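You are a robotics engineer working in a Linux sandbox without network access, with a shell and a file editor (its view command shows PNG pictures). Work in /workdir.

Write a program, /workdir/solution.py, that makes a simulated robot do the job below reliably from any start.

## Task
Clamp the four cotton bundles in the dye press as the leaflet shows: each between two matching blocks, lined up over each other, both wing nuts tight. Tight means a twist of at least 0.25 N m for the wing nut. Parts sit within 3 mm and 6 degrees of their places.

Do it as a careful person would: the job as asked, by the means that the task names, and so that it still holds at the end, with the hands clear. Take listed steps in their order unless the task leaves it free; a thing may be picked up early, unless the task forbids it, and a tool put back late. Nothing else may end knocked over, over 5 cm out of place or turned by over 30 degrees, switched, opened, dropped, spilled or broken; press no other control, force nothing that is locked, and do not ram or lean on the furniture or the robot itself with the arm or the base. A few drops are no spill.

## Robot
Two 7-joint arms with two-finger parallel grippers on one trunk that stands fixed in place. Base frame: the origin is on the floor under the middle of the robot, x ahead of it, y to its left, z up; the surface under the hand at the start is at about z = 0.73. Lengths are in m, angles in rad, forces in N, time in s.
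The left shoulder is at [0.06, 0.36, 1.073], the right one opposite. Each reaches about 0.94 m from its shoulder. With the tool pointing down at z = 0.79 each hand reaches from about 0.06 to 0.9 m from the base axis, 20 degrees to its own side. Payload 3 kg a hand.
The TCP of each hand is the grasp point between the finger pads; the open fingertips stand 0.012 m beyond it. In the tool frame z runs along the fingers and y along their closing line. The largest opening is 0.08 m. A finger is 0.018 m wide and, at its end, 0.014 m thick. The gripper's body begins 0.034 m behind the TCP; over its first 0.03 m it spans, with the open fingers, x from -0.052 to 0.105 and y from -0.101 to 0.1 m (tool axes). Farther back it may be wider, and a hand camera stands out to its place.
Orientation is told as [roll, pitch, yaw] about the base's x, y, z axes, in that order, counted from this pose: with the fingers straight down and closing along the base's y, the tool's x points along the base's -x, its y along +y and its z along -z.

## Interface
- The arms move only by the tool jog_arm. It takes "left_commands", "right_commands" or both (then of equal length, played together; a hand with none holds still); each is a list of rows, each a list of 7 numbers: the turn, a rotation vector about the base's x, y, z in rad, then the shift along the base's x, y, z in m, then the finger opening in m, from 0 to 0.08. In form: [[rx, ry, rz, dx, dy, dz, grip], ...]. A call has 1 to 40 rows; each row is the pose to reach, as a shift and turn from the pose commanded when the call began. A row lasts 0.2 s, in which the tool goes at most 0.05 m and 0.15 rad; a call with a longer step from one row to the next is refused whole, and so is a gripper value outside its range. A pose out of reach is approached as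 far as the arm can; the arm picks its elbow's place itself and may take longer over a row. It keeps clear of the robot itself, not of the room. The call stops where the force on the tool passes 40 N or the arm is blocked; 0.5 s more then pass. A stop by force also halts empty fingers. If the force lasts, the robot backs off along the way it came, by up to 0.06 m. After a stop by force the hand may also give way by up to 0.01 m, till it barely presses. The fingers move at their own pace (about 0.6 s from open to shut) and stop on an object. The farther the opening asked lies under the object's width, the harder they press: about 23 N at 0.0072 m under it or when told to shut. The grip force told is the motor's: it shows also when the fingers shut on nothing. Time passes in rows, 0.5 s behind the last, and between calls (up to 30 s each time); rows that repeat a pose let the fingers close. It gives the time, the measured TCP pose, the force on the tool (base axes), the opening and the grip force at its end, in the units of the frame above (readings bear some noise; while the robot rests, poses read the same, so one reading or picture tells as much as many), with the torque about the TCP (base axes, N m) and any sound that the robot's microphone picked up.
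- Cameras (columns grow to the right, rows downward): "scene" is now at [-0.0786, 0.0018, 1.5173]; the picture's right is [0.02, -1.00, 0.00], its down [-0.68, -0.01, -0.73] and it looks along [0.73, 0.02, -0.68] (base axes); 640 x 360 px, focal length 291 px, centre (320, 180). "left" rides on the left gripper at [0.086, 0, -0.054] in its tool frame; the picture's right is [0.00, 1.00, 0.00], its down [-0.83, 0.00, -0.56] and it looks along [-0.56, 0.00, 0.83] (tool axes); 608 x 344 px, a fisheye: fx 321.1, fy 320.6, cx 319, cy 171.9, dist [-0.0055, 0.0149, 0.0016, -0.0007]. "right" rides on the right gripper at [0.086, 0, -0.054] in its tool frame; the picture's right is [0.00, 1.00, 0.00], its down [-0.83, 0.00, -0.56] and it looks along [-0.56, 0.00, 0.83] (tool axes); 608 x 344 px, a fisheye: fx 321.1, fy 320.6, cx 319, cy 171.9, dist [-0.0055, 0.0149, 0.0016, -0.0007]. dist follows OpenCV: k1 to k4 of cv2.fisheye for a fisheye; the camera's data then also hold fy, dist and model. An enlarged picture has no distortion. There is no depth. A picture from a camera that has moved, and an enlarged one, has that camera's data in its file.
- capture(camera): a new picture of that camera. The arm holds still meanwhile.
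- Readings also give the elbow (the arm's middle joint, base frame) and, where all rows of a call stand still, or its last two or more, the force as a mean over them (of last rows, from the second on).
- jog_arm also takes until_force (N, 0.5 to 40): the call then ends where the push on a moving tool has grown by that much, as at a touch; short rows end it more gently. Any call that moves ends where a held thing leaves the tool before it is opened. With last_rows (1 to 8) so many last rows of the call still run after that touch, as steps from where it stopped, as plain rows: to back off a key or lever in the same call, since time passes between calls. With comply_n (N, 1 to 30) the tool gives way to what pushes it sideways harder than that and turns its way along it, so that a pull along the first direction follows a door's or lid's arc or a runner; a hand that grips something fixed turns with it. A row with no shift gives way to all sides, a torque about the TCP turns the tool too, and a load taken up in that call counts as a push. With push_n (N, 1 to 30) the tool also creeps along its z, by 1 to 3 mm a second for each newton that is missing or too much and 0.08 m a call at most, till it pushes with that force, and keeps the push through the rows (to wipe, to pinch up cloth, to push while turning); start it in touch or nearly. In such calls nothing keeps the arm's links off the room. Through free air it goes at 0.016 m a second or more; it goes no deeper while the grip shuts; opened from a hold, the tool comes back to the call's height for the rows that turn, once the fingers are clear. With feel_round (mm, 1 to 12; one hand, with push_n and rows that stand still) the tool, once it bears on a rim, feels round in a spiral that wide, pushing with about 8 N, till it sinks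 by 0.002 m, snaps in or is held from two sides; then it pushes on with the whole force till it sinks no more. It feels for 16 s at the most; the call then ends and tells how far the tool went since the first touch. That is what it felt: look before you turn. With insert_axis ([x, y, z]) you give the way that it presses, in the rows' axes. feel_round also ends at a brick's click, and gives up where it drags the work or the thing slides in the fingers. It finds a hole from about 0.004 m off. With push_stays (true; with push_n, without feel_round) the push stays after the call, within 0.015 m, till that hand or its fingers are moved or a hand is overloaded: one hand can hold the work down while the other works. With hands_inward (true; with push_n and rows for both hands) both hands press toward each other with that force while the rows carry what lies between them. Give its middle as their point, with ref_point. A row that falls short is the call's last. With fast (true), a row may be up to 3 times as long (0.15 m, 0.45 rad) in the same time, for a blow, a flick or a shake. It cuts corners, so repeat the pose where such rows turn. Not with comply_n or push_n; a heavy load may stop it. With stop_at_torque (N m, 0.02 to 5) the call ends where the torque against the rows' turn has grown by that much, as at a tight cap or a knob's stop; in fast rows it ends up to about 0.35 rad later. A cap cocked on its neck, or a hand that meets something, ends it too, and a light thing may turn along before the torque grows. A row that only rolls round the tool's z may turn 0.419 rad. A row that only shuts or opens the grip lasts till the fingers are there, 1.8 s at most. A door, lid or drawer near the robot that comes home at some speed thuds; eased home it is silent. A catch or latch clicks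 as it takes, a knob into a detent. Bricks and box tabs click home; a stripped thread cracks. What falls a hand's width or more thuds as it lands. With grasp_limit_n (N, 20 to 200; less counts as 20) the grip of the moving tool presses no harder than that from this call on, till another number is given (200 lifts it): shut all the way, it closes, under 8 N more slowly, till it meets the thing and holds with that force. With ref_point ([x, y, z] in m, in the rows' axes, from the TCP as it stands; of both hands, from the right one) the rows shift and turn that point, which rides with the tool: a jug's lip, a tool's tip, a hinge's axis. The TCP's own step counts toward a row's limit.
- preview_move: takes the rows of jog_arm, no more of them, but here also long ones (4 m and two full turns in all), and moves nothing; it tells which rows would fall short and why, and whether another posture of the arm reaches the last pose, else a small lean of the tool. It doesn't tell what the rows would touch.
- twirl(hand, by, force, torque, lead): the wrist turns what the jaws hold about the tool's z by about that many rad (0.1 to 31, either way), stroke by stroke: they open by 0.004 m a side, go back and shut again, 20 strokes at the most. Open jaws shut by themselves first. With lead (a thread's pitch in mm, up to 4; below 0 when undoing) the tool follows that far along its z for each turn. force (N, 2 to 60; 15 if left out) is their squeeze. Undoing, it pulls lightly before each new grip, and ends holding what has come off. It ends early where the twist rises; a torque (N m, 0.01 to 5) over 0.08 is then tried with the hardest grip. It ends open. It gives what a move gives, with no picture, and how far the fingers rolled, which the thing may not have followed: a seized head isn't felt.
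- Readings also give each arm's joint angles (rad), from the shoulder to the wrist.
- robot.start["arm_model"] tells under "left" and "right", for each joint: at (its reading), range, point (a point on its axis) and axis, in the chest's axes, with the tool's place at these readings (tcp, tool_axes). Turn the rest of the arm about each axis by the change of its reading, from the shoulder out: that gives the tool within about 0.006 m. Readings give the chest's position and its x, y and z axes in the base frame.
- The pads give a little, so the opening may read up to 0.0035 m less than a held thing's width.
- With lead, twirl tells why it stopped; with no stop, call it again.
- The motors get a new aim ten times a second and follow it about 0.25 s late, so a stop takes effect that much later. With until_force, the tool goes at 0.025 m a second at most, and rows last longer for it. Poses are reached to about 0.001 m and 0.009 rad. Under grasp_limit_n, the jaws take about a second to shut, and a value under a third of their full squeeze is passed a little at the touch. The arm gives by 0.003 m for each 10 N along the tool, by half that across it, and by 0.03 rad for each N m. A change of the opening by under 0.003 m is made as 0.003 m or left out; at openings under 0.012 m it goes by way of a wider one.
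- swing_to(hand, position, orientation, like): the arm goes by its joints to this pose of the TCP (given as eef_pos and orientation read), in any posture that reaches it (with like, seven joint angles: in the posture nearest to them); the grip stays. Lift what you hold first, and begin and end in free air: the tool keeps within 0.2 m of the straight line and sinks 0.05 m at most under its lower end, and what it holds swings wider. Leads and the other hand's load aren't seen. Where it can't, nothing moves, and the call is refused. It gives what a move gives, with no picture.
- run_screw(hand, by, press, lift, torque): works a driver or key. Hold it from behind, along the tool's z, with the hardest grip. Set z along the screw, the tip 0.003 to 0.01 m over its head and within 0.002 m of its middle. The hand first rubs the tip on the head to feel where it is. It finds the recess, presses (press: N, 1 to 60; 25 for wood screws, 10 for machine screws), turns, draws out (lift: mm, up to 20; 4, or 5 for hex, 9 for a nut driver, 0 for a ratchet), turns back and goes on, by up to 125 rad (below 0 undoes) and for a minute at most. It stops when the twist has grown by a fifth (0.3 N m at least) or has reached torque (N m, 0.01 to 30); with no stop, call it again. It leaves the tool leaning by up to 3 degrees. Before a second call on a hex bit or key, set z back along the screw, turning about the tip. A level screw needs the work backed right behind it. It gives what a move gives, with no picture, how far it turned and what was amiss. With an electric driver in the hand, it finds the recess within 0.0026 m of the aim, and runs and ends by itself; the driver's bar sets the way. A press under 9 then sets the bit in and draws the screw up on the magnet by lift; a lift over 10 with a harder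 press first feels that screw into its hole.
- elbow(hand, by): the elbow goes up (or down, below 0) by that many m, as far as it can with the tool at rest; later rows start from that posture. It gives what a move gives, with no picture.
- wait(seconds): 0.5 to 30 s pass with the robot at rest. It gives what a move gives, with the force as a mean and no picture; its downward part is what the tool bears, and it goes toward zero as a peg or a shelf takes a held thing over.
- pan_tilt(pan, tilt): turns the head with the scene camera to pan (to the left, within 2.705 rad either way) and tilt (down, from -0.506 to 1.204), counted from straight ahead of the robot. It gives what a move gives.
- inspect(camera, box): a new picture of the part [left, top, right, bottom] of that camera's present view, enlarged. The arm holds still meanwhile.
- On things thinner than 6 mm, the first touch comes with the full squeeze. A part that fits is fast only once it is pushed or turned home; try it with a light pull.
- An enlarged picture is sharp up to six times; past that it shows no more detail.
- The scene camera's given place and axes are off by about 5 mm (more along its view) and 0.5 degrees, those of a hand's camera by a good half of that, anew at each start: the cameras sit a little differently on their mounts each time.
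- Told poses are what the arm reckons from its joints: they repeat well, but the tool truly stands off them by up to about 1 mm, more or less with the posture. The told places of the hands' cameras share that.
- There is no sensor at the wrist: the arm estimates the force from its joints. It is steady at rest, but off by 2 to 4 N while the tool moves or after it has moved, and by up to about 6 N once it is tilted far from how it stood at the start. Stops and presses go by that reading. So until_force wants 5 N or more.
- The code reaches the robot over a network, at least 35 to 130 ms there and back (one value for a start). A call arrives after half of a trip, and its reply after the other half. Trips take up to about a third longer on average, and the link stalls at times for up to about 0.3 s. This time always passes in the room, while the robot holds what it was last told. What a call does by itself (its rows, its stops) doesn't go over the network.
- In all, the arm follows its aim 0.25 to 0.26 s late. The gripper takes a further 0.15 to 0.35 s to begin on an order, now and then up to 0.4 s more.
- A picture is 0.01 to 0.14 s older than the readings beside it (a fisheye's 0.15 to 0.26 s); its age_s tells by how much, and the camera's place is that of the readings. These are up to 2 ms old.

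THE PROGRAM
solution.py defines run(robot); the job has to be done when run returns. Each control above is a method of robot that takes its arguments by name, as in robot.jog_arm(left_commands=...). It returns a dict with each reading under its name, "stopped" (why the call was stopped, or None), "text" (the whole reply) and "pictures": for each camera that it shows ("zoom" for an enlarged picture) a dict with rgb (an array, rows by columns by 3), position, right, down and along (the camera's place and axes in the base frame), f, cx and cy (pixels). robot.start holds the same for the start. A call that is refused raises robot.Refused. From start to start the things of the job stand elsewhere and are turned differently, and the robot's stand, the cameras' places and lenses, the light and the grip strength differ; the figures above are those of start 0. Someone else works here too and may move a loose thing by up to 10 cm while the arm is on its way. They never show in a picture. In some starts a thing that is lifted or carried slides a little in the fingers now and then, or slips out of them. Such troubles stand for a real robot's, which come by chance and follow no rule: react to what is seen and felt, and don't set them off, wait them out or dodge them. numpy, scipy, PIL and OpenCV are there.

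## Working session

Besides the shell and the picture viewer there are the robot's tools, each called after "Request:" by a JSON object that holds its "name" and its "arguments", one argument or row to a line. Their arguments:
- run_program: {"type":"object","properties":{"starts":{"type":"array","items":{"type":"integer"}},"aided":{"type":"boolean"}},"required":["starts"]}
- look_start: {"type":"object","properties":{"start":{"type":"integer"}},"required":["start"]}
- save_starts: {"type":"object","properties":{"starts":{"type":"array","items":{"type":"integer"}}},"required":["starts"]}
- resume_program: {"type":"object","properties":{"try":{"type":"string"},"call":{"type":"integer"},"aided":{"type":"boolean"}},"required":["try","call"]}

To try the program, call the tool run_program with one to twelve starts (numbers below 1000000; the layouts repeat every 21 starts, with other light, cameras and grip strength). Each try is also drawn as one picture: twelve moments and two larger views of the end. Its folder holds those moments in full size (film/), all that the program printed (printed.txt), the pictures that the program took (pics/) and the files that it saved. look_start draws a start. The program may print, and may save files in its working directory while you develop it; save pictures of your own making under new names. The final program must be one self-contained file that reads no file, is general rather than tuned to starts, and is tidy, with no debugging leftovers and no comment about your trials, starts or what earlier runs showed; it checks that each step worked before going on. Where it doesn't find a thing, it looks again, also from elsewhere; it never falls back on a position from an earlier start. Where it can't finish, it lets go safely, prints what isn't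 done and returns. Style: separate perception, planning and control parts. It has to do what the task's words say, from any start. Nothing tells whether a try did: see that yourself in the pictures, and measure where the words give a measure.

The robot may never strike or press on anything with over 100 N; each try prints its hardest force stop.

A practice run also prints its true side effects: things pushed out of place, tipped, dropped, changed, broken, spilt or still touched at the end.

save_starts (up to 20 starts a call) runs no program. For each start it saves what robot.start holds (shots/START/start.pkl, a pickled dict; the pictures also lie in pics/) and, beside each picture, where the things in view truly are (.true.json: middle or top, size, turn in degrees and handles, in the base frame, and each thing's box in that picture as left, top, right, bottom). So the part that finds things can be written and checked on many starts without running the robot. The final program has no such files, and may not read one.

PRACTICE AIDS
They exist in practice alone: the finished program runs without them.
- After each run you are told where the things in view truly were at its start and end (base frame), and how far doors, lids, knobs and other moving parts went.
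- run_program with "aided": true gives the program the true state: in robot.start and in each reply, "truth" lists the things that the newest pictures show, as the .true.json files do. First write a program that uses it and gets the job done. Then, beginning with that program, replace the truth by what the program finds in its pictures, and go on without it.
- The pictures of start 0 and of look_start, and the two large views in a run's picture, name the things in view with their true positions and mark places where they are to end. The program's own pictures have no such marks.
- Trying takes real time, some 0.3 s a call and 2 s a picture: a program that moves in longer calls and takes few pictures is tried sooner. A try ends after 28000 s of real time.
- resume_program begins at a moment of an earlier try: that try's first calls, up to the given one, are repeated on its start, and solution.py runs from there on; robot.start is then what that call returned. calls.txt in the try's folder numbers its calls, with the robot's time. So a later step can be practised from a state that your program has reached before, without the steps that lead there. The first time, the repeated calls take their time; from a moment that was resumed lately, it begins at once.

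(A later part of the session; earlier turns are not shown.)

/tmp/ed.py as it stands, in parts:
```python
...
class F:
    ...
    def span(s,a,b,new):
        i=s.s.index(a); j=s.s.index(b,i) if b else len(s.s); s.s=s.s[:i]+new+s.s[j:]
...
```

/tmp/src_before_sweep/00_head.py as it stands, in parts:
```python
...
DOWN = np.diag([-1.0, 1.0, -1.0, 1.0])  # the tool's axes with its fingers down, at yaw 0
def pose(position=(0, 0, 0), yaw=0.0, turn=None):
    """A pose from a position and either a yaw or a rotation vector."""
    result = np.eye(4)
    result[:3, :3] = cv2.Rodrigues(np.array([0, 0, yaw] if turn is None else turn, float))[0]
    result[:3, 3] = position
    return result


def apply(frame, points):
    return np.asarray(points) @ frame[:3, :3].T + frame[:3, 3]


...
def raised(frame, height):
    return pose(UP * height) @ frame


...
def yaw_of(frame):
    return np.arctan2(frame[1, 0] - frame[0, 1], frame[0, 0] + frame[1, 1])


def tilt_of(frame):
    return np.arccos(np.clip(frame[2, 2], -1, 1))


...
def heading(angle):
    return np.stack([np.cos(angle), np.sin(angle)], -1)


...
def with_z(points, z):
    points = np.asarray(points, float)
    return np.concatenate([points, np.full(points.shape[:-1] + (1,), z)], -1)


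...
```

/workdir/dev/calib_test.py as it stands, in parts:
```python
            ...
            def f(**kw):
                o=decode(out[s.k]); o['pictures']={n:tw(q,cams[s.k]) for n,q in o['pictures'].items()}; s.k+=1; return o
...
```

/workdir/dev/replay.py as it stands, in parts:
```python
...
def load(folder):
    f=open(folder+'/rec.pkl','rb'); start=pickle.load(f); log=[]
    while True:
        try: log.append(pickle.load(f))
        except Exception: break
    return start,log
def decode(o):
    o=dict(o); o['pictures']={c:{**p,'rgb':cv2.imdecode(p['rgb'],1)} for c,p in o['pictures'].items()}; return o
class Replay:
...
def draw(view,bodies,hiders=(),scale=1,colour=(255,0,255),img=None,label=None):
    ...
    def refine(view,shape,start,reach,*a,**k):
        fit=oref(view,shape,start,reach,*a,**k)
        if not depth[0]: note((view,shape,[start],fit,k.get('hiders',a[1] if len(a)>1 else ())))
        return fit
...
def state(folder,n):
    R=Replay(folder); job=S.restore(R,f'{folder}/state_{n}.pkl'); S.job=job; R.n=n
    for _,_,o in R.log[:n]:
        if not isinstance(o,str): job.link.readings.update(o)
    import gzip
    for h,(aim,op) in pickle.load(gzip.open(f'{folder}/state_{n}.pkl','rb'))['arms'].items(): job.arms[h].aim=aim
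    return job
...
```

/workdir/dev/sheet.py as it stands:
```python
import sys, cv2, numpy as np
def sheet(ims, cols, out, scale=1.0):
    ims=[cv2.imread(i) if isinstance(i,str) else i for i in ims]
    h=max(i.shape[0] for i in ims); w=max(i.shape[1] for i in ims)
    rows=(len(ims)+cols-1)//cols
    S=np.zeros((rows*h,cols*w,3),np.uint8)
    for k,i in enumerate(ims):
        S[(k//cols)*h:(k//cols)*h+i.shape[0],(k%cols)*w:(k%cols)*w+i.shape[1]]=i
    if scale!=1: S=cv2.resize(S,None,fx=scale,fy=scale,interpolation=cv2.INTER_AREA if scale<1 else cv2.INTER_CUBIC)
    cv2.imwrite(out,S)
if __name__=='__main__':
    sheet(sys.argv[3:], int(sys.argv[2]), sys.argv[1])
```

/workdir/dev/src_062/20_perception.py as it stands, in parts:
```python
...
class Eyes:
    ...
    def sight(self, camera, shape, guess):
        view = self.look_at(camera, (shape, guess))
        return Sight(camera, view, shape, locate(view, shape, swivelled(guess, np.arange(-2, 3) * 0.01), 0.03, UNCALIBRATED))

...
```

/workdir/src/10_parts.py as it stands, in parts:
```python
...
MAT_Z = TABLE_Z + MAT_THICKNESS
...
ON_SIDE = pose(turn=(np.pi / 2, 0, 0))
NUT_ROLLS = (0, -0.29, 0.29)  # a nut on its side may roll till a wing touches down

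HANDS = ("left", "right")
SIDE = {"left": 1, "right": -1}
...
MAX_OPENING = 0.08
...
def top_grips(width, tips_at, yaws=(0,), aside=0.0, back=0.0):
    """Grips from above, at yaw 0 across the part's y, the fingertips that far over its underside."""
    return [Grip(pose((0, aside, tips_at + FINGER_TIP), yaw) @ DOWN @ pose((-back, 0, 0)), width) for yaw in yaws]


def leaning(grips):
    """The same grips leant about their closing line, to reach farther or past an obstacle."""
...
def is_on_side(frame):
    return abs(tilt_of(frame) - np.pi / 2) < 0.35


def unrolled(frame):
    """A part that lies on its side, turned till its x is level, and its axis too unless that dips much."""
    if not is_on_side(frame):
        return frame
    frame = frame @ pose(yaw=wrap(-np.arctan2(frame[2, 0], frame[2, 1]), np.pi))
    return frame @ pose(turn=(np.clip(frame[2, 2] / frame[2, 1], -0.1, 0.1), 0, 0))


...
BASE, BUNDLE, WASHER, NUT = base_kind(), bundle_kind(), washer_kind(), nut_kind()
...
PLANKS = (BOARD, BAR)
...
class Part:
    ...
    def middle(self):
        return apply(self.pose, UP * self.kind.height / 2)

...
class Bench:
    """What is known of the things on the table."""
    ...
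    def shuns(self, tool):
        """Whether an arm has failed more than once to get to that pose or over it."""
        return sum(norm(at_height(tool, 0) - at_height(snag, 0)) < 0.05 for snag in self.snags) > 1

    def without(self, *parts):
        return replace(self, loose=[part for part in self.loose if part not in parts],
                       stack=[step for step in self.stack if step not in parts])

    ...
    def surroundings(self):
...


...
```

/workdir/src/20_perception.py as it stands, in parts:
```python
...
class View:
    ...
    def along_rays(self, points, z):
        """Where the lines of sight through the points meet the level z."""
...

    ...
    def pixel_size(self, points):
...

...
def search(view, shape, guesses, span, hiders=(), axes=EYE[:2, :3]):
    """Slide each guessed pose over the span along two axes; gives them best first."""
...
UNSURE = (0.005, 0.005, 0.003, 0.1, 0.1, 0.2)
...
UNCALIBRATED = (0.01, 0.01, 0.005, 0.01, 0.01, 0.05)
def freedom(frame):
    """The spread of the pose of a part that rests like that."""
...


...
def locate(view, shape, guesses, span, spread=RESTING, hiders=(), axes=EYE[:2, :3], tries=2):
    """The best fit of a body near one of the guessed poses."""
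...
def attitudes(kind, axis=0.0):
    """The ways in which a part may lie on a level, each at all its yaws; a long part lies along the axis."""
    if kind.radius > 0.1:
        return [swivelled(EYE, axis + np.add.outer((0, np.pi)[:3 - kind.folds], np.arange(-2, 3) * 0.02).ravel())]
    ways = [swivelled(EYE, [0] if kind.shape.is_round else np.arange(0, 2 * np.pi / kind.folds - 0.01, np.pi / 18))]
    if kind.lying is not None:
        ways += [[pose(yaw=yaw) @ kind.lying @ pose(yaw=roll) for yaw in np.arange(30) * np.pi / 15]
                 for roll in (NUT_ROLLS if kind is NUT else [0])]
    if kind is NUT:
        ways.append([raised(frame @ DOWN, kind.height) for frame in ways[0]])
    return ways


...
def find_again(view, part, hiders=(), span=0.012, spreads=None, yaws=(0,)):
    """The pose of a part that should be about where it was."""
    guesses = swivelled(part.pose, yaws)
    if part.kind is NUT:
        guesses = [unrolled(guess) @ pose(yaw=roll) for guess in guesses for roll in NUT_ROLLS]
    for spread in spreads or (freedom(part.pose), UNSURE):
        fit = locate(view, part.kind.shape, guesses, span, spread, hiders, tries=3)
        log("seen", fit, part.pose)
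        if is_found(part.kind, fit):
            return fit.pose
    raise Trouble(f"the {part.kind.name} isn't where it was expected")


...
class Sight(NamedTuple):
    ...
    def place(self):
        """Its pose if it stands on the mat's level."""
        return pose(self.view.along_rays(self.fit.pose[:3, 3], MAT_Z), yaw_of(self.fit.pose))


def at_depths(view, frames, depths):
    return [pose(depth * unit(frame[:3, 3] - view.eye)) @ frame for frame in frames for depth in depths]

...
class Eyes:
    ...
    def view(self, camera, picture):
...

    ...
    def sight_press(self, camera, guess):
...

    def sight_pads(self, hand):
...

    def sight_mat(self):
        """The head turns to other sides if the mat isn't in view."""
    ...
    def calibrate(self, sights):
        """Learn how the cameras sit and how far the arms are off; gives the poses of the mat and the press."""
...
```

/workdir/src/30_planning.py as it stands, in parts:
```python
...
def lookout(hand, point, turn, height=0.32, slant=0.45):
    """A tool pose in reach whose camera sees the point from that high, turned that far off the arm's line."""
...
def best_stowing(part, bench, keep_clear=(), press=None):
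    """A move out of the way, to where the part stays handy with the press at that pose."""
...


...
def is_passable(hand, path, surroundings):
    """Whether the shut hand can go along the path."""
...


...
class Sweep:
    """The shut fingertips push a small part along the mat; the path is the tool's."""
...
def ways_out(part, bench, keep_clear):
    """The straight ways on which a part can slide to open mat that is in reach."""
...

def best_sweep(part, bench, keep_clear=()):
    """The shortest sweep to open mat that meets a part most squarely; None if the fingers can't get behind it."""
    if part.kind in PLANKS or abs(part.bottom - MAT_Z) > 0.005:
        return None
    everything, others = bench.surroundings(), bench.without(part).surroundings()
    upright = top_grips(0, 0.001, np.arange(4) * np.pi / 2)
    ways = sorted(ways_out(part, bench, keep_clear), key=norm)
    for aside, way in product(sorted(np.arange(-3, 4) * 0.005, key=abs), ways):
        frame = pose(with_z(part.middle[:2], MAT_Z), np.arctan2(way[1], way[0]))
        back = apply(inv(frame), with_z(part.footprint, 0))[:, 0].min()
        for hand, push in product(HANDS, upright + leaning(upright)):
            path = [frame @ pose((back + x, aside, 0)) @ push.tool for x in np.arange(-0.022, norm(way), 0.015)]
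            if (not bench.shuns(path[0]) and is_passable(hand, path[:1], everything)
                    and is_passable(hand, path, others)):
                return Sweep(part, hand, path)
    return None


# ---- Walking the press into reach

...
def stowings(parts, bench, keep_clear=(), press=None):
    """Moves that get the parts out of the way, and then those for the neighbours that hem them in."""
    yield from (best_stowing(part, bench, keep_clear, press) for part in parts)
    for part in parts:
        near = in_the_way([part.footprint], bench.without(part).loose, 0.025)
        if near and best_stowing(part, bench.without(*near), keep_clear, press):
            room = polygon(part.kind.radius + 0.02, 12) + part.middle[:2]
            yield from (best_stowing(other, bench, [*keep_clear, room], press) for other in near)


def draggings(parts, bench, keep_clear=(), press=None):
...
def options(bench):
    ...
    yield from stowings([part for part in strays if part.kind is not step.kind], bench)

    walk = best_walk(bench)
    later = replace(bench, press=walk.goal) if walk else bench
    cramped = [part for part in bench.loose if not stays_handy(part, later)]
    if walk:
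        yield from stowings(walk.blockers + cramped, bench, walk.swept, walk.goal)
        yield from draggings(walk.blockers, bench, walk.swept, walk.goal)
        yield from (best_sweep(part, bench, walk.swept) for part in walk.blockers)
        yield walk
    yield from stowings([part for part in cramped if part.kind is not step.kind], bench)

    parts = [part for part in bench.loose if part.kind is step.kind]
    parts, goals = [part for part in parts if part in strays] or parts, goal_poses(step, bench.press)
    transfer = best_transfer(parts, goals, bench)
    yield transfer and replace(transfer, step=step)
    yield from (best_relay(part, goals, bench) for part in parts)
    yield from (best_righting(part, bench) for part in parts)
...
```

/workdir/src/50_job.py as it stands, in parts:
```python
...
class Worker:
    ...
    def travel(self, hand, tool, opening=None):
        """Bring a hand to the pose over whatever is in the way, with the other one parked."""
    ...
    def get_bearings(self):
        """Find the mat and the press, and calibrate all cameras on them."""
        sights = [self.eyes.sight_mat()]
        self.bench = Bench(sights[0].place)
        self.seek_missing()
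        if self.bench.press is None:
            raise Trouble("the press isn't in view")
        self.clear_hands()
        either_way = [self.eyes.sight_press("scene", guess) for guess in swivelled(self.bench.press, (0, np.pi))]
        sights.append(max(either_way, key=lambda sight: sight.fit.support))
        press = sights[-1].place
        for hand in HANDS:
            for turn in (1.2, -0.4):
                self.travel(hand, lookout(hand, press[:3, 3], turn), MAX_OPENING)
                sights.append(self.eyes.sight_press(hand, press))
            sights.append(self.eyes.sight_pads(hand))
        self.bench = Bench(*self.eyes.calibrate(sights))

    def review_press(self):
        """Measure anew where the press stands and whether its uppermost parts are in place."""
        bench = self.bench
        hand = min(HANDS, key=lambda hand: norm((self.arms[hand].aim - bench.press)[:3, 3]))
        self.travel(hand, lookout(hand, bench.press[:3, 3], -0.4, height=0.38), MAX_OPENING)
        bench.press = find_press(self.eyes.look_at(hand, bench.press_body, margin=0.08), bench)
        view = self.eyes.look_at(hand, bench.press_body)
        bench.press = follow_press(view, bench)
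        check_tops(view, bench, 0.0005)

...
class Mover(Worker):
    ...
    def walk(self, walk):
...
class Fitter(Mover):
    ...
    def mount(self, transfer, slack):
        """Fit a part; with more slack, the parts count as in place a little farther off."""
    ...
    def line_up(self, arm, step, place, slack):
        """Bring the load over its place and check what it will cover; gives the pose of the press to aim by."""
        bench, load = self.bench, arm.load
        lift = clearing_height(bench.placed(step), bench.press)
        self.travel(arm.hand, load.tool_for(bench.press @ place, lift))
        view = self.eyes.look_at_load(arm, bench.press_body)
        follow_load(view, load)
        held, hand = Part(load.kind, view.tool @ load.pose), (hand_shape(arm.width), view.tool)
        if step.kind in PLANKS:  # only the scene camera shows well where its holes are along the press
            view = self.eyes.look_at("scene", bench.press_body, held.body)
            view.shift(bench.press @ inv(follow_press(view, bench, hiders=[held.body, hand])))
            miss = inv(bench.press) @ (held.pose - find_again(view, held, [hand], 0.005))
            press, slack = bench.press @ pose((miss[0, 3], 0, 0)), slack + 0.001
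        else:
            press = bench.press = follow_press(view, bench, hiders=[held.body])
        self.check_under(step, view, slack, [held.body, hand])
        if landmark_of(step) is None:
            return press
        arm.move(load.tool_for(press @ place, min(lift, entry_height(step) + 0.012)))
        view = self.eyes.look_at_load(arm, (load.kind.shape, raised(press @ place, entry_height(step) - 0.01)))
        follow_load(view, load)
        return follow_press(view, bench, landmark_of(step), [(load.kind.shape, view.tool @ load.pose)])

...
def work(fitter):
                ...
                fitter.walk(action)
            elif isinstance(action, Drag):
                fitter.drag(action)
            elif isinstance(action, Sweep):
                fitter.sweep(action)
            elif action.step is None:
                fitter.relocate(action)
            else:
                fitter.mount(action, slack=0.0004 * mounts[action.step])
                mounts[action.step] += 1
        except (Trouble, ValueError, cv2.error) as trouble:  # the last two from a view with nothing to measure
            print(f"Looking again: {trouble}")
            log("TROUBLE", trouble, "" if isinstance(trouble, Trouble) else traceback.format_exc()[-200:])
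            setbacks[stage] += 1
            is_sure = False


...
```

```bash
cd /workdir && sed -n 1,19p src/10_parts.py; awk '/MOUNT 15/,/wind/' runs/073_start139/log.txt | cut -c1-150 | grep -v " held \| width \| press \| top " | tail -n +5 | head -60;  echo; grep -B8 -A6 TROUBLE runs/072_start126/log.txt | head -16 | cut -c1-150
```

```text
# ======================================================================================
# Models of the parts and of the hand
# ======================================================================================

TABLE_Z = 0.73
MAT_THICKNESS = 0.009
MAT_Z = TABLE_Z + MAT_THICKNESS
MAT_SIZE = np.array([0.36, 0.90])
WORK_SIZE = MAT_SIZE + [0, 0.24]  # the mat and a strip of the table on either side

BASE_SIZE = np.array([0.26, 0.09])
BASE_TOP = 0.026
ROD_X, ROD_TOP, ROD_RADIUS = 0.108, 0.157, 0.004
POCKET_X, POCKET_DEPTH, POCKET_PLAY = 0.042, 0.005, 0.0008
THREAD_PITCH = 0.00125
HUB_HEIGHT, HUB_RADIUS = 0.011, 0.0085
HUB_FLAT = np.pi / 8  # the fingers settle on a nut's hub at this angle off square to its wings
WING = np.array([[0.007, 0.0019], [0.0158, 0.0051], [0.0208, 0.019], [0.015, 0.0218], [0.0075, 0.0109]])
WING_TIP = WING[2]
606 lowered 0.2 [0.0 -0.8 1.8]
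610 ACTION MOUNT 16 wing nut right g0 (0.695 -0.439 0.739 y89 t0)->(0.706 0.064 0.883 y89 t0)
613 seen 0.94/155 [0.1 0.1 0.0] [-0.0 0.0 0.0]
618 seen 0.91/113 [-0.2 0.1 0.0] [0.0 0.0 -0.4]
618 seen 0.98/113 [0.0 -0.1 0.1] [0.5 -0.7 -0.5]
628 stop stopped in row 10 (right hand): the force on the tool changed by as much as was asked; the commanded pose now lies on the row's line, as far 
628 nut set -3.8 [0.1 -0.4 1.4]
632 nut turned -5.0 [0.8 3.7 -0.2] 0.08
636 nut 0.97/155 [-0.1 0.1 7.8] [-0.4 -0.2 43.0]
636 ACTION MOVE wing nut right g9 (0.691 -0.537 0.738 y-33 t90)->(0.687 -0.545 0.743 y-30 t32)
639 seen 0.96/159 [1.9 1.0 0.0] [8.0 14.4 3.9]
644 seen 0.99/141 [0.4 0.5 0.0] [-0.1 -0.5 -1.6]
644 seen 0.98/144 [-0.7 -0.9 0.7] [1.0 0.6 1.0]
654 seen 0.93/159 [1.3 2.7 0.0] [-0.0 -0.0 -21.7]
654 ACTION MOUNT 17 wing nut right g0 (0.688 -0.543 0.730 y-51 t0)->(0.702 -0.152 0.883 y-60 t0)
657 seen 0.91/155 [-0.1 0.4 0.0] [-0.0 -0.0 0.8]
662 seen 0.91/113 [-0.1 0.4 0.0] [-0.0 -0.0 -0.3]
662 seen 0.89/113 [0.1 0.1 0.1] [0.2 -0.3 0.0]
673 stop stopped in row 12 (right hand): the force on the tool changed by as much as was asked; the commanded pose now lies on the row's line, as far 
673 nut set -5.7 [1.4 -1.4 -0.5]
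677 nut turned -6.7 [-0.6 1.0 0.5] 0.11
681 nut 0.94/156 [0.2 0.0 6.4] [-0.0 1.1 27.2]
685 nut 0.95/160 [-0.2 0.2 5.9] [0.5 -0.2 27.5]
688 wind right 5.92 2.85

59 width -1.5
61 seen 1.00/62 [0.2 0.1 0.0] [0.0 -0.0 0.0]
61 seen 1.00/62 [-0.4 0.0 0.3] [0.1 0.1 0.0]
65 held 0.94/62 [-0.0 0.0 0.0] [-0.0 -0.0 0.0]
71 seen 1.00/88 [-0.1 -0.2 0.0] [-0.0 -0.0 0.0]
71 ACTION MOVE wing nut left g0 (0.635 -0.016 0.739 y89 t0)->(0.594 -0.041 0.739 y59 t0)
76 seen 0.16/160 [12.9 5.6 0.0] [0.0 0.0 -18.6]
76 seen 0.19/157 [9.2 8.8 0.9] [5.2 7.9 -19.2]
76 TROUBLE the wing nut isn't where it was expected 
81 whole press 0.98/480 [-0.2 -0.0 -0.0] [0.0 -0.0 0.0]
82 press 0.98/480 [0.0 0.1 -0.0] [0.0 -0.0 -0.0]
86 scene wing nut 0.87/156 [682.8 -83.6 739.0] [0.0 -0.0 88.9]
86 ACTION MOVE wing nut right g0 (0.683 -0.084 0.739 y88 t0)->(0.612 -0.404 0.739 y90 t0)
89 seen 0.93/155 [-0.3 0.2 0.0] [0.0 -0.0 0.4]
92 width -2.0
--
```

```bash
cd /workdir && grep -B7 -A7 "TROUBLE the wing" runs/073_start139/log.txt | cut -c1-150 | grep -v " press \| top "; grep -B5 -A7 "TROUBLE" runs/073_start129/log.txt | cut -c1-150 | grep  " top \|TROUBLE\|ACTION"
```

```text
453 lowered 0.2 [1.8 0.2 1.9]
457 ACTION MOVE wing nut right g11 (0.734 -0.495 0.738 y-29 t89)->(0.735 -0.550 0.738 y-30 t90)
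462 seen 0.53/118 [-5.6 3.1 0.0] [8.8 14.0 1.7]
462 seen 0.51/118 [-5.6 3.2 0.2] [9.0 13.7 1.6]
462 TROUBLE the wing nut isn't where it was expected 
472 scene wing nut 0.93/158 [731.9 -495.5 737.8] [90.6 -10.2 -36.1]
472 ACTION MOVE wing nut right g11 (0.732 -0.495 0.738 y-29 t90)->(0.727 -0.550 0.738 y-30 t90)
475 seen 0.52/119 [-3.7 3.9 -0.0] [9.4 13.7 0.9]
475 seen 0.52/119 [-2.7 3.2 -1.4] [8.9 13.4 0.5]
475 TROUBLE the wing nut isn't where it was expected 
485 scene wing nut 0.87/141 [731.7 -495.9 737.8] [89.0 -11.5 -37.3]
485 ACTION MOVE wing nut right g11 (0.732 -0.496 0.738 y-30 t90)->(0.693 -0.535 0.738 y-30 t90)
488 seen 0.95/118 [1.9 1.1 0.0] [8.8 14.4 1.6]
491 width -1.6
493 seen 0.92/73 [-0.8 -0.9 -0.0] [-1.7 0.4 -0.8]
493 seen 0.92/74 [0.2 -0.2 -0.2] [-0.1 -0.1 0.0]
497 held 0.92/74 [-0.7 0.7 0.7] [1.5 0.4 0.9]
503 seen 0.49/117 [-4.5 1.8 0.0] [9.5 13.5 1.5]
503 seen 0.58/118 [-2.3 0.4 -2.7] [8.8 16.8 0.7]
503 TROUBLE the wing nut isn't where it was expected 
513 scene wing nut 0.78/141 [690.6 -536.6 737.8] [87.0 -13.7 -39.6]
513 ACTION DRAG clamp bar right (0.902 -0.418 0.766 y140 t25)->(0.815 -0.443 0.766 y137 t25)
516 seen 0.75/283 [0.7 1.0 -0.0] [0.0 0.0 0.1]
290 top 0.99/102 [0.1 0.7 0.0] [0.4 -0.1 -0.0]
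290 top 1.00/49 [3.9 -1.2 0.1] [-0.3 -0.6 -0.6]
290 TROUBLE what the hexagon block is to lie on has been moved 
299 top 0.98/114 [-1.3 -0.5 0.0] [0.2 -0.3 0.3]
299 top 0.90/129 [-0.1 1.1 0.0] [0.2 -0.4 -0.2]
303 ACTION MOUNT 4 triangle block right g1 (0.717 0.012 0.793 y-89 t0)->(0.712 0.013 0.793 y-89 t0)
321 top 1.00/60 [0.3 -0.3 0.0] [0.0 0.0 -0.4]
321 top 1.00/83 [0.6 0.1 0.1] [0.1 -0.2 -0.0]
321 ACTION MOUNT 5 hexagon block left g0 (0.736 0.371 0.739 y-64 t0)->(0.715 -0.071 0.793 y-88 t0)
326 TROUBLE the hexagon block isn't where it was expected 
332 top 0.91/129 [-0.1 1.0 0.0] [0.1 -0.3 -0.3]
332 top 1.00/83 [0.6 -0.1 -0.0] [0.1 0.3 0.5]
336 ACTION MOUNT 5 hexagon block left g0 (0.697 0.325 0.739 y-61 t0)->(0.714 -0.071 0.793 y-89 t0)
455 top 0.92/38 [0.7 2.6 -0.0] [-0.1 0.0 0.2]
455 top 1.00/56 [-0.1 0.7 0.1] [-0.4 -0.0 -0.0]
455 TROUBLE what the cotton bundle is to lie on has been moved 
464 top 0.96/128 [0.0 -0.1 0.0] [-0.4 -0.4 -0.0]
468 ACTION MOUNT 8 square block left g1 (0.715 -0.068 0.814 y-88 t0)->(0.714 -0.071 0.814 y-88 t0)
```

```bash
cd /workdir && grep -E "ACTION" runs/073_start129/log.txt | sed -n 6,12p | cut -c1-120; cat > /tmp/a.py <<'EOF'
import sys; sys.path.insert(0,'dev')
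from replay import *
st,log=load('runs/073_start129')
for n in range(262,300):
    name,kw,o=log[n-1]
    T=o.get('truth'); T=(T['things'] if isinstance(T,dict) else T) or []
    print(n,name,[k[:5] for k in kw if 'comm' in k or k=='hand'],kw.get('camera',''),o['time_s'],'L',np.round(o['left_eef_pos'],3),'R',np.round(o['right_eef_pos'],3),[(t['name'][:3],t['centre'],t['yaw']) for t in T if t['name'][:3] in('tri','cot') and t['centre'][2]>0.78 and t['centre'][1]>-0.02])
EOF
python3 /tmp/a.py
```

```text
128 ACTION WALK (0.710 -0.030 0.739 y-90 t0) 1:0.004,-1.83,0.000 -1:0.000,-1.57,0.000
157 ACTION MOUNT 0 triangle block left g3 (0.646 0.215 0.739 y-89 t0)->(0.713 0.013 0.760 y-89 t0)
178 ACTION MOUNT 1 hexagon block left g1 (0.646 0.293 0.739 y-94 t0)->(0.715 -0.071 0.761 y-89 t0)
200 ACTION MOUNT 2 cotton bundle right g0 (0.736 -0.274 0.739 y92 t0)->(0.713 0.013 0.774 y91 t0)
220 ACTION MOUNT 3 cotton bundle right g0 (0.641 -0.274 0.739 y-95 t0)->(0.715 -0.071 0.774 y-88 t0)
239 ACTION MOVE triangle block left g0 (0.736 0.137 0.739 y-120 t0)->(0.655 0.216 0.739 y-120 t0)
259 ACTION MOUNT 4 triangle block left g1 (0.654 0.215 0.739 y-119 t0)->(0.713 0.013 0.793 y-88 t0)
262 wait []  390.4 L [0.657 0.213 0.793] R [ 0.4  -0.56  0.98] [('cot', [0.714, 0.013, 0.784], -89.0)]Traceback (most recent call last):
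  File "/tmp/a.py", line 7, in <module>
    print(n,name,[k[:5] for k in kw if 'comm' in k or k=='hand'],kw.get('camera',''),o['time_s'],'L',np.round(o['left_eef_pos'],3),'R',np.round(o['right_eef_pos'],3),[(t['name'][:3],t['centre'],t['yaw']) for t in T if t['name'][:3] in('tri','cot') and t['centre'][2]>0.78 and t['centre'][1]>-0.02])
                                                                                     ~^^^^^^^^^^
KeyError: 'time_s'
```

```bash
cd /workdir && cat > /tmp/a.py <<'EOF'
import sys; sys.path.insert(0,'dev')
from replay import *
st,log=load('runs/073_start129')
for n in range(271,300):
    name,kw,o=log[n-1]
    if 'time_s' not in o: continue
    T=o.get('truth'); T=(T['things'] if isinstance(T,dict) else T) or []
    print(n,name[:4],o['time_s'],'L',np.round(o['left_eef_pos'],3),'%.3f'%o['left_grip_width'],[(t['name'][:3],t['centre'],t['yaw'],t['tilt']) for t in T if t['name'][:3] in('tri','cot') and t['centre'][2]>0.78 and t['centre'][1]>-0.02])
EOF
python3 /tmp/a.py
```

```text
271 wait 401.1 L [0.717 0.014 0.847] 0.040 [('tri', [0.717, 0.013, 0.84], -89.0, 0), ('cot', [0.714, 0.013, 0.784], -89.0, 0)]
273 jog_ 402.2 L [0.717 0.013 0.815] 0.040 [('tri', [0.718, 0.013, 0.809], -89.0, 0), ('cot', [0.714, 0.013, 0.784], -89.0, 0)]
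274 jog_ 404.7 L [0.717 0.013 0.807] 0.040 [('tri', [0.717, 0.012, 0.8], -89.0, 0), ('cot', [0.714, 0.013, 0.784], -89.0, 0)]
275 jog_ 405.7 L [0.717 0.013 0.806] 0.051 [('tri', [0.717, 0.012, 0.8], -89.0, 0), ('cot', [0.714, 0.013, 0.784], -89.0, 0)]
276 jog_ 407.0 L [0.718 0.014 0.846] 0.051 [('tri', [0.717, 0.012, 0.8], -89.0, 0), ('cot', [0.714, 0.013, 0.784], -89.0, 0)]
277 wait 408.2 L [0.718 0.014 0.846] 0.051 [('tri', [0.717, 0.012, 0.8], -89.0, 0), ('cot', [0.714, 0.013, 0.784], -89.0, 0)]
279 jog_ 414.2 L [0.737 0.371 0.793] 0.051 [('tri', [0.717, 0.012, 0.8], -89.0, 0), ('cot', [0.714, 0.013, 0.784], -89.0, 0)]
280 wait 415.3 L [0.737 0.371 0.792] 0.051 [('tri', [0.717, 0.012, 0.8], -89.0, 0), ('cot', [0.714, 0.013, 0.784], -89.0, 0)]
282 jog_ 416.4 L [0.737 0.37  0.769] 0.051 [('tri', [0.717, 0.012, 0.8], -89.0, 0), ('cot', [0.714, 0.013, 0.784], -89.0, 0)]
283 jog_ 417.7 L [0.736 0.37  0.752] 0.051 [('tri', [0.717, 0.012, 0.8], -89.0, 0), ('cot', [0.714, 0.013, 0.784], -89.0, 0)]
284 jog_ 419.4 L [0.736 0.37  0.752] 0.041 [('tri', [0.721, 0.013, 0.8], -90.0, 0), ('cot', [0.712, 0.013, 0.784], -89.0, 0)]
285 wait 420.5 L [0.736 0.37  0.752] 0.041 [('tri', [0.721, 0.013, 0.8], -90.0, 0), ('cot', [0.712, 0.013, 0.784], -89.0, 0)]
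287 jog_ 422.1 L [0.737 0.37  0.792] 0.041 [('tri', [0.721, 0.013, 0.8], -90.0, 0), ('cot', [0.712, 0.013, 0.784], -89.0, 0)]
288 jog_ 425.9 L [ 0.714 -0.07   0.846] 0.041 [('tri', [0.721, 0.013, 0.8], -90.0, 0), ('cot', [0.712, 0.013, 0.784], -89.0, 0)]
289 wait 427.0 L [ 0.714 -0.069  0.846] 0.041 [('tri', [0.721, 0.013, 0.8], -90.0, 0), ('cot', [0.712, 0.013, 0.784], -89.0, 0)]
291 jog_ 431.0 L [0.737 0.37  0.792] 0.041 [('tri', [0.721, 0.013, 0.8], -90.0, 0), ('cot', [0.712, 0.013, 0.784], -89.0, 0)]
292 jog_ 433.7 L [0.736 0.37  0.753] 0.041 [('tri', [0.721, 0.013, 0.8], -90.0, 0), ('cot', [0.712, 0.013, 0.784], -89.0, 0)]
293 jog_ 434.9 L [0.736 0.37  0.753] 0.054 [('tri', [0.721, 0.013, 0.8], -90.0, 0), ('cot', [0.712, 0.013, 0.784], -89.0, 0)]
294 jog_ 438.6 L [0.4   0.56  0.979] 0.054 [('tri', [0.721, 0.013, 0.8], -90.0, 0), ('cot', [0.712, 0.013, 0.784], -89.0, 0)]
295 swin 439.8 L [0.4  0.56 0.98] 0.054 [('tri', [0.721, 0.013, 0.8], -90.0, 0), ('cot', [0.712, 0.013, 0.784], -89.0, 0)]
296 jog_ 443.8 L [0.4  0.56 0.98] 0.054 [('tri', [0.721, 0.013, 0.8], -90.0, 0), ('cot', [0.712, 0.013, 0.784], -89.0, 0)]
297 wait 444.9 L [0.4  0.56 0.98] 0.054 [('tri', [0.721, 0.013, 0.8], -90.0, 0), ('cot', [0.712, 0.013, 0.784], -89.0, 0)]
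```

```bash
cd /workdir; cat > /tmp/a.py <<'EOF'
import sys; sys.path.insert(0,'dev')
from replay import *
S.log=lambda *a:None
ims=[]
folder='runs/073_start139'
st,log=load(folder)
for s,n in ((457,462),(472,475),(485,488)):
    job=state(folder,s); b=job.bench
    name,kw,o=log[n-1]
    for _,_,oo in log[:n]:
        if not isinstance(oo,str): job.link.readings.update(oo)
    v=job.eyes.view(kw['camera'],decode(o)['pictures']['zoom'])
    p=[p for p in b.loose if p.kind is S.NUT and S.is_on_side(p.pose)][0]
    g=[S.unrolled(p.pose)@S.pose(yaw=r) for r in S.NUT_ROLLS]
    r=S.search(v,p.kind.shape,g,0.012)
    im=draw(v,[(p.kind.shape,r[0])],label=str(n)); im=draw(v,[p.body],img=im,colour=(0,255,0)); ims.append(im)
    print(v.pixel_size(p.middle), [ (np.round((x-p.pose)[:2,3]*1000,1), round(S.refine(v,p.kind.shape,x,0.0024,S.LYING).support,2)) for x in r],[round(S.refine(v,p.kind.shape,x,0.0024,S.LYING).support,2) for x in g+[p.pose]])
sheet(ims,3,'/tmp/s.png',1)
EOF
python3 /tmp/a.py
```

```text
9.367052998236156e-05 [(array([-6.7,  4. ]), 0.51), (array([-4. ,  2.7]), 0.48), (array([-4. ,  2.7]), 0.39)] [0.47, 0.95, 0.39, 0.95]
9.472504389529243e-05 [(array([-4.5,  4.5]), 0.51), (array([-1.5,  4.5]), 0.45), (array([-1.5,  3. ]), 0.38)] [0.72, 0.97, 0.49, 0.97]
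9.365644789887971e-05 [(array([-1.5,  4.5]), 0.47), (array([1.5, 1.5]), 0.95), (array([-3.,  3.]), 0.34)] [0.61, 0.95, 0.51, 0.94]
```

View /tmp/s.png

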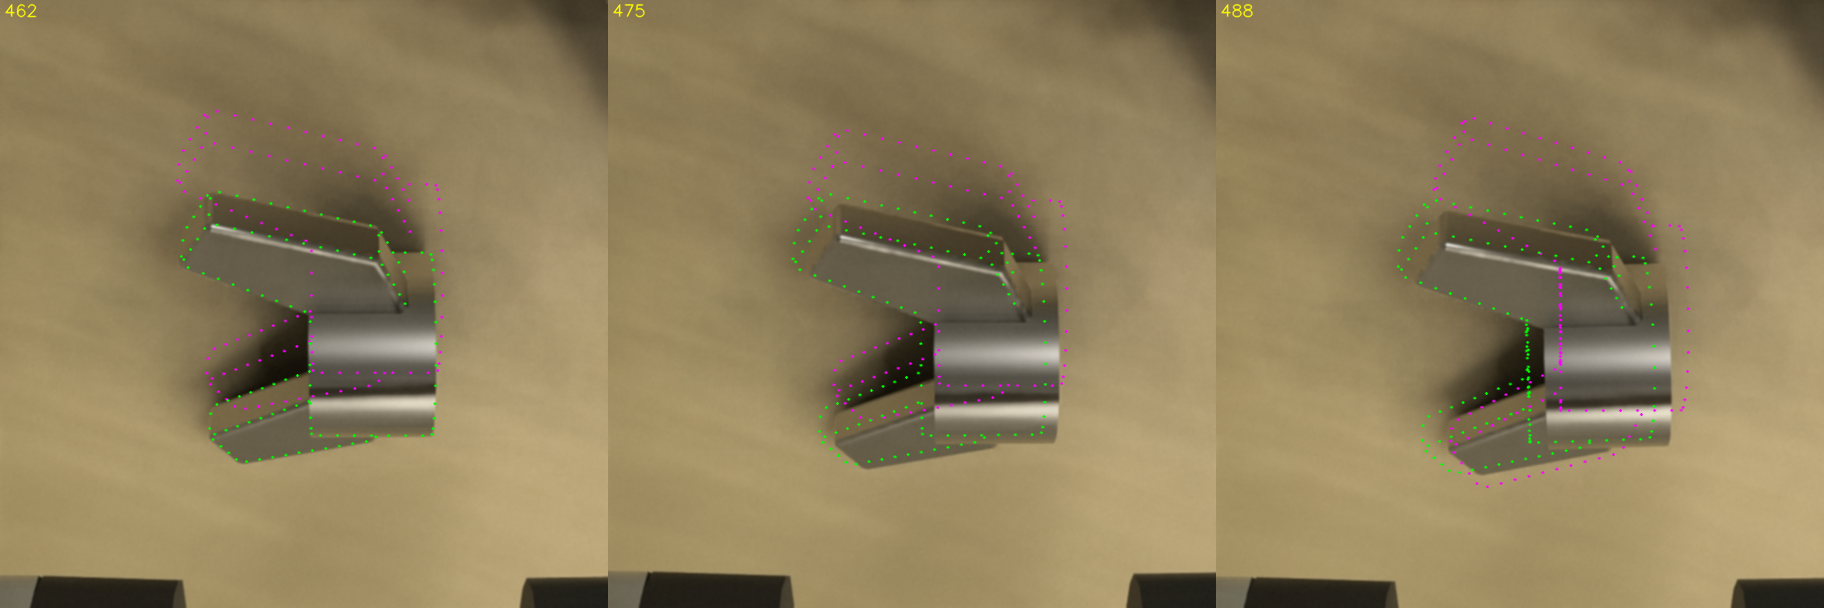

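```bash
cd /workdir && cp -r src /tmp/src_073 && PYTHONPATH=dev python3 - <<'EOF'
from ed import F
with F('10') as f:
    f('''def unrolled(frame):''','''def is_on_wings(part):
    return part.kind is NUT and tilt_of(part.pose) > np.pi / 2 and not is_on_side(part.pose)


def unrolled(frame):''')
    f('''NUT_ROLLS = (0, -0.29, 0.29)  # a nut on its side may roll till a wing touches down
''','''NUT_ROLLS = (0, -0.29, 0.29)  # a nut on its side may roll till a wing touches down
ON_WINGS = pose((0, 0.009, 0.013), turn=(2.12, 0, 0))  # a nut may also rest on both wing tips and its hub's rim
''')
with F('20') as f:
    f('''        ways.append([raised(frame @ DOWN, kind.height) for frame in ways[0]])
''','''        ways.append([pose(yaw=yaw) @ ON_WINGS for yaw in np.arange(30) * np.pi / 15])
''')
    f('''    for spread in spreads or (freedom(part.pose), UNSURE):
        fit = locate(view, part.kind.shape, guesses, span, spread, hiders, tries=3)
''','''    for spread, share in product(spreads or (freedom(part.pose), UNSURE), (1, 1 / 3)):  # a narrower search is finer
        fit = locate(view, part.kind.shape, guesses, share * span, spread, hiders, tries=3)
''')
    f('''        return pose(self.view.along_rays(self.fit.pose[:3, 3], MAT_Z), yaw_of(self.fit.pose))
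''','''        return pose(self.view.along_rays(self.fit.pose[:3, 3], MAT_Z), yaw_of(self.fit.pose))

    def turned(self, yaw):
        return self._replace(fit=refine(self.view, self.shape, self.fit.pose @ pose(yaw=yaw), 0.0015, UNCALIBRATED))
''')
with F('30') as f:
    f.span('''def best_sweep(part, bench, keep_clear=()):''','''# ---- Walking the press''','''def sweep_along(ways, part, tips_at, bench):
    """The first sweep, with the fingertips at that height, that meets a part most squarely; None if there is none."""
    everything, others = bench.surroundings(), bench.without(part).surroundings()
    upright = top_grips(0, 0.001, np.arange(4) * np.pi / 2)
    for aside, way in product(sorted(np.arange(-3, 4) * 0.005, key=abs), ways):
        frame = pose(with_z(part.middle[:2], tips_at - 0.001), np.arctan2(way[1], way[0]))
        back = apply(inv(frame), with_z(part.footprint, 0))[:, 0].min()
        for hand, push in product(HANDS, upright + leaning(upright)):
            path = [frame @ pose((back + x, aside, 0)) @ push.tool for x in np.arange(-0.022, norm(way), 0.015)]
            if (not bench.shuns(path[0]) and is_passable(hand, path[:1], everything)
                    and is_passable(hand, path, others)):
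                return Sweep(part, hand, path)
    return None


def best_sweep(part, bench, keep_clear=()):
    """The shortest sweep to open mat of a small part that touches the mat."""
    return (part.kind not in PLANKS and abs(part.bottom - MAT_Z) < 0.005
            and sweep_along(sorted(ways_out(part, bench, keep_clear), key=norm), part, MAT_Z + 0.001, bench))


def best_toppling(part, bench):
    """A short push, high on its hub, that tips a nut off its wings and onto its side."""
    yaws = np.arctan2(*part.pose[1::-1, 2]) + np.array([0, -0.35, 0.35, -0.7, 0.7])
    return is_on_wings(part) and sweep_along(with_z(-0.01 * heading(yaws), 0), part, part.bottom + 0.01, bench)


''')
    f('''            yield from (best_stowing(other, bench, [*keep_clear, room], press) for other in near)
''','''            yield from (best_stowing(other, bench, [*keep_clear, room], press) for other in near)
    yield from (best_toppling(part, bench) or best_sweep(part, bench, keep_clear) for part in parts)
''')
    f('''    """Moves that get the parts out of the way, and then those for the neighbours that hem them in."""''',
      '''    """Moves that get the parts out of the way, then those for the neighbours that hem them in, then pushes."""''')
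    f('''        yield from (best_sweep(part, bench, walk.swept) for part in walk.blockers)
''','')
with F('50') as f:
    f('''        sights = [self.eyes.sight_mat()]
        self.bench = Bench(sights[0].place)
''','''        mat = self.eyes.sight_mat()
        self.bench = Bench(mat.place)
''')
    f.span('''        either_way = [self''','''    def review_press''','''        sights, pads = [self.eyes.sight_press("scene", self.bench.press)], []
        press = sights[0].place
        for hand in HANDS:
            for turn in (1.2, -0.4):
                self.travel(hand, lookout(hand, press[:3, 3], turn), MAX_OPENING)
                sights.append(self.eyes.sight_press(hand, press))
            pads.append(self.eyes.sight_pads(hand))
        either_way = [[sight.turned(yaw) for sight in sights] for yaw in (0, np.pi)]
        sights = max(either_way, key=lambda way: sum(sight.fit.support for sight in way))
        self.bench = Bench(*self.eyes.calibrate([mat, *sights, *pads]))

''')
    f('''slack + 0.001
''','''slack + 0.0003
''')
    f('''                fitter.mount(action, slack=0.0004 * mounts[action.step])
                mounts[action.step] += 1
''','''                mounts[action.step] += 1
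                fitter.mount(action, slack=0.0003 * (mounts[action.step] - 1))
''')
EOF
grep -n "def span" -A8 dev/ed.py; grep -n "^def heading" -A4 src/00_head.py; ./build.sh dev/t_full.py; sed -n '/def get_bearings/,/def review_press/p' src/50_job.py; sed -n '/^def best_toppling/,+9p' src/30_planning.py; sed -n '/^def fit_blob/,/^def find_stray/p' src/20_perception.py; cat dev/calib_test.py | head -40
```

```text
11:    def span(s,a,b,new):
12-        i=s.s.index(a); j=s.s.index(b,i) if b else len(s.s); s.s=s.s[:i]+new+s.s[j:]
13-    def __exit__(s,e,*a):
14-        if e is None: open(s.p,'w').write(s.s)
94:def heading(angle):
95-    return np.stack([np.cos(angle), np.sin(angle)], -1)
96-
97-
98-def rectangle(length, width):
    def get_bearings(self):
        """Find the mat and the press, and calibrate all cameras on them."""
        mat = self.eyes.sight_mat()
        self.bench = Bench(mat.place)
        self.seek_missing()
        if self.bench.press is None:
            raise Trouble("the press isn't in view")
        self.clear_hands()
        sights, pads = [self.eyes.sight_press("scene", self.bench.press)], []
        press = sights[0].place
        for hand in HANDS:
            for turn in (1.2, -0.4):
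                self.travel(hand, lookout(hand, press[:3, 3], turn), MAX_OPENING)
                sights.append(self.eyes.sight_press(hand, press))
            pads.append(self.eyes.sight_pads(hand))
        either_way = [[sight.turned(yaw) for sight in sights] for yaw in (0, np.pi)]
        sights = max(either_way, key=lambda way: sum(sight.fit.support for sight in way))
        self.bench = Bench(*self.eyes.calibrate([mat, *sights, *pads]))

    def review_press(self):
def best_toppling(part, bench):
    """A short push, high on its hub, that tips a nut off its wings and onto its side."""
    yaws = np.arctan2(*part.pose[1::-1, 2]) + np.array([0, -0.35, 0.35, -0.7, 0.7])
    return is_on_wings(part) and sweep_along(with_z(-0.01 * heading(yaws), 0), part, part.bottom + 0.01, bench)


# ---- Walking the press into reach

@dataclass
class Stride:
def fit_blob(view, blob, kind, bench):
    """The best evident fit of that kind of part to a blob, or None; odd ways of lying have to fit better."""
    def discounted(fit, oddness):
        fit = replace(fit, met=fit.met - oddness * fit.shown)
        return [fit] if is_evident(kind, fit) else []

    fits, hiders = [], bench.bodies()[:1]
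    spot = at_height(pose(view.along_rays(blob.middle, MAT_Z + kind.height / 2)), MAT_Z)
    for rest in resting_poses(kind, spot[:3, 3], bench):
        rest[:2, 3] = view.along_rays(blob.middle, rest[2, 3] + kind.height / 2)[:2]
        for turns in attitudes(kind, blob.axis):
            fit = locate(view, kind.shape, [rest @ turn for turn in turns], 0.014, freedom(rest @ turns[0]), hiders)
            fits += discounted(fit, 0.08 * (tilt_of(rest) > 0 or rest[2, 3] > MAT_Z + 0.001))
        if any(fit.support > 0.9 for fit in fits):
            break
    if kind.lying is not None and all(fit.support < 0.82 for fit in fits):
        rough = search(view, kind.shape, [spot @ frame for frame in propped(kind)], 0.024)[:10]
        guesses = [moved(frame, (0, 0, 0, *turn)) for frame in rough for turn in grid(*[(-0.18, 0, 0.18)] * 3)]
        for start in search(view, kind.shape, guesses, 0.005)[:6]:
            fits += discounted(refine(view, kind.shape, start, 0.0015, UNSURE, hiders), 0.12)
    return max(fits, key=lambda fit: fit.evidence, default=None)


def find_stray(view, kind, bench):
"""calibration on recorded sights, with the told camera places pushed off"""
import sys,glob,re
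sys.path.insert(0,'/workdir/dev')
from replay import *
np.set_printoptions(precision=0)
sup=[]
S.log=lambda *a:sup.append(a[1]) if a[0]=='calibration' else None
def cached(folder):
    import os
    p='/workdir/dev/calib_%s.pkl'%folder.split('start')[1]
    if not os.path.exists(p):
        start,L=load(folder); n=int(re.search(r'(\d+) calibration',open(folder+'/log.txt').read())[1])
        idx=[i for i in range(n) if L[i][0] in('inspect','capture')]; idx=idx[:2]+idx[-7:]; rd=dict(start); out=[]
        for i in range(n):
            rd.update(L[i][2])
            if i in idx: out.append(dict(rd))
        st=pickle.load(S.gzip.open(sorted(glob.glob(folder+'/state_*'),key=lambda s:(len(s),s))[0]))
        pickle.dump((start,out,st['press']),open(p,'wb'))
    return p
def trial(p,off):
    start,out,press=pickle.load(open(p,'rb')); cams=['scene']*2+['left']*3+['right']*3+['scene']
    def tw(pic,c): return {**pic,'position':np.array(pic['position'])-off[c]*np.array(pic['along'])}
    class R:
        Refused=KeyError; k=0
        def __getattr__(s,name):
            def f(**kw):
                o=decode(out[s.k]); o['pictures']={n:tw(q,cams[s.k]) for n,q in o['pictures'].items()}; s.k+=1; return o
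            return f
    r=R(); r.start={**start,'pictures':{c:tw(q,c) for c,q in start['pictures'].items()}}
    e=S.Eyes(S.Link(r)); press=S.moved(press,(0.006,-0.004,0,0,0,0.008)); sup.clear()
    try:
        sights=[e.sight_mat()]
        for h in S.HANDS: sights+=[e.sight_press(h,press),e.sight_press(h,press),e.sight_pads(h)]
        sights.append(e.sight_press("scene",press)); e.calibrate(sights)
    except S.Trouble as t: return 'FAIL %s %s'%(t,sup)
    C=e.corrections
    return '%s %s L%+.1f R%+.1f'%(sup[0],C['scene'][:3,3]*1000-[0,0,off['scene']*1000],*[(C[h][2,3]-off[h])*1000 for h in S.HANDS])
if __name__=='__main__':
    for f in glob.glob('runs/*/rec.pkl'):
        if int(f[5:8])>=62: cached(f[:-8])
```

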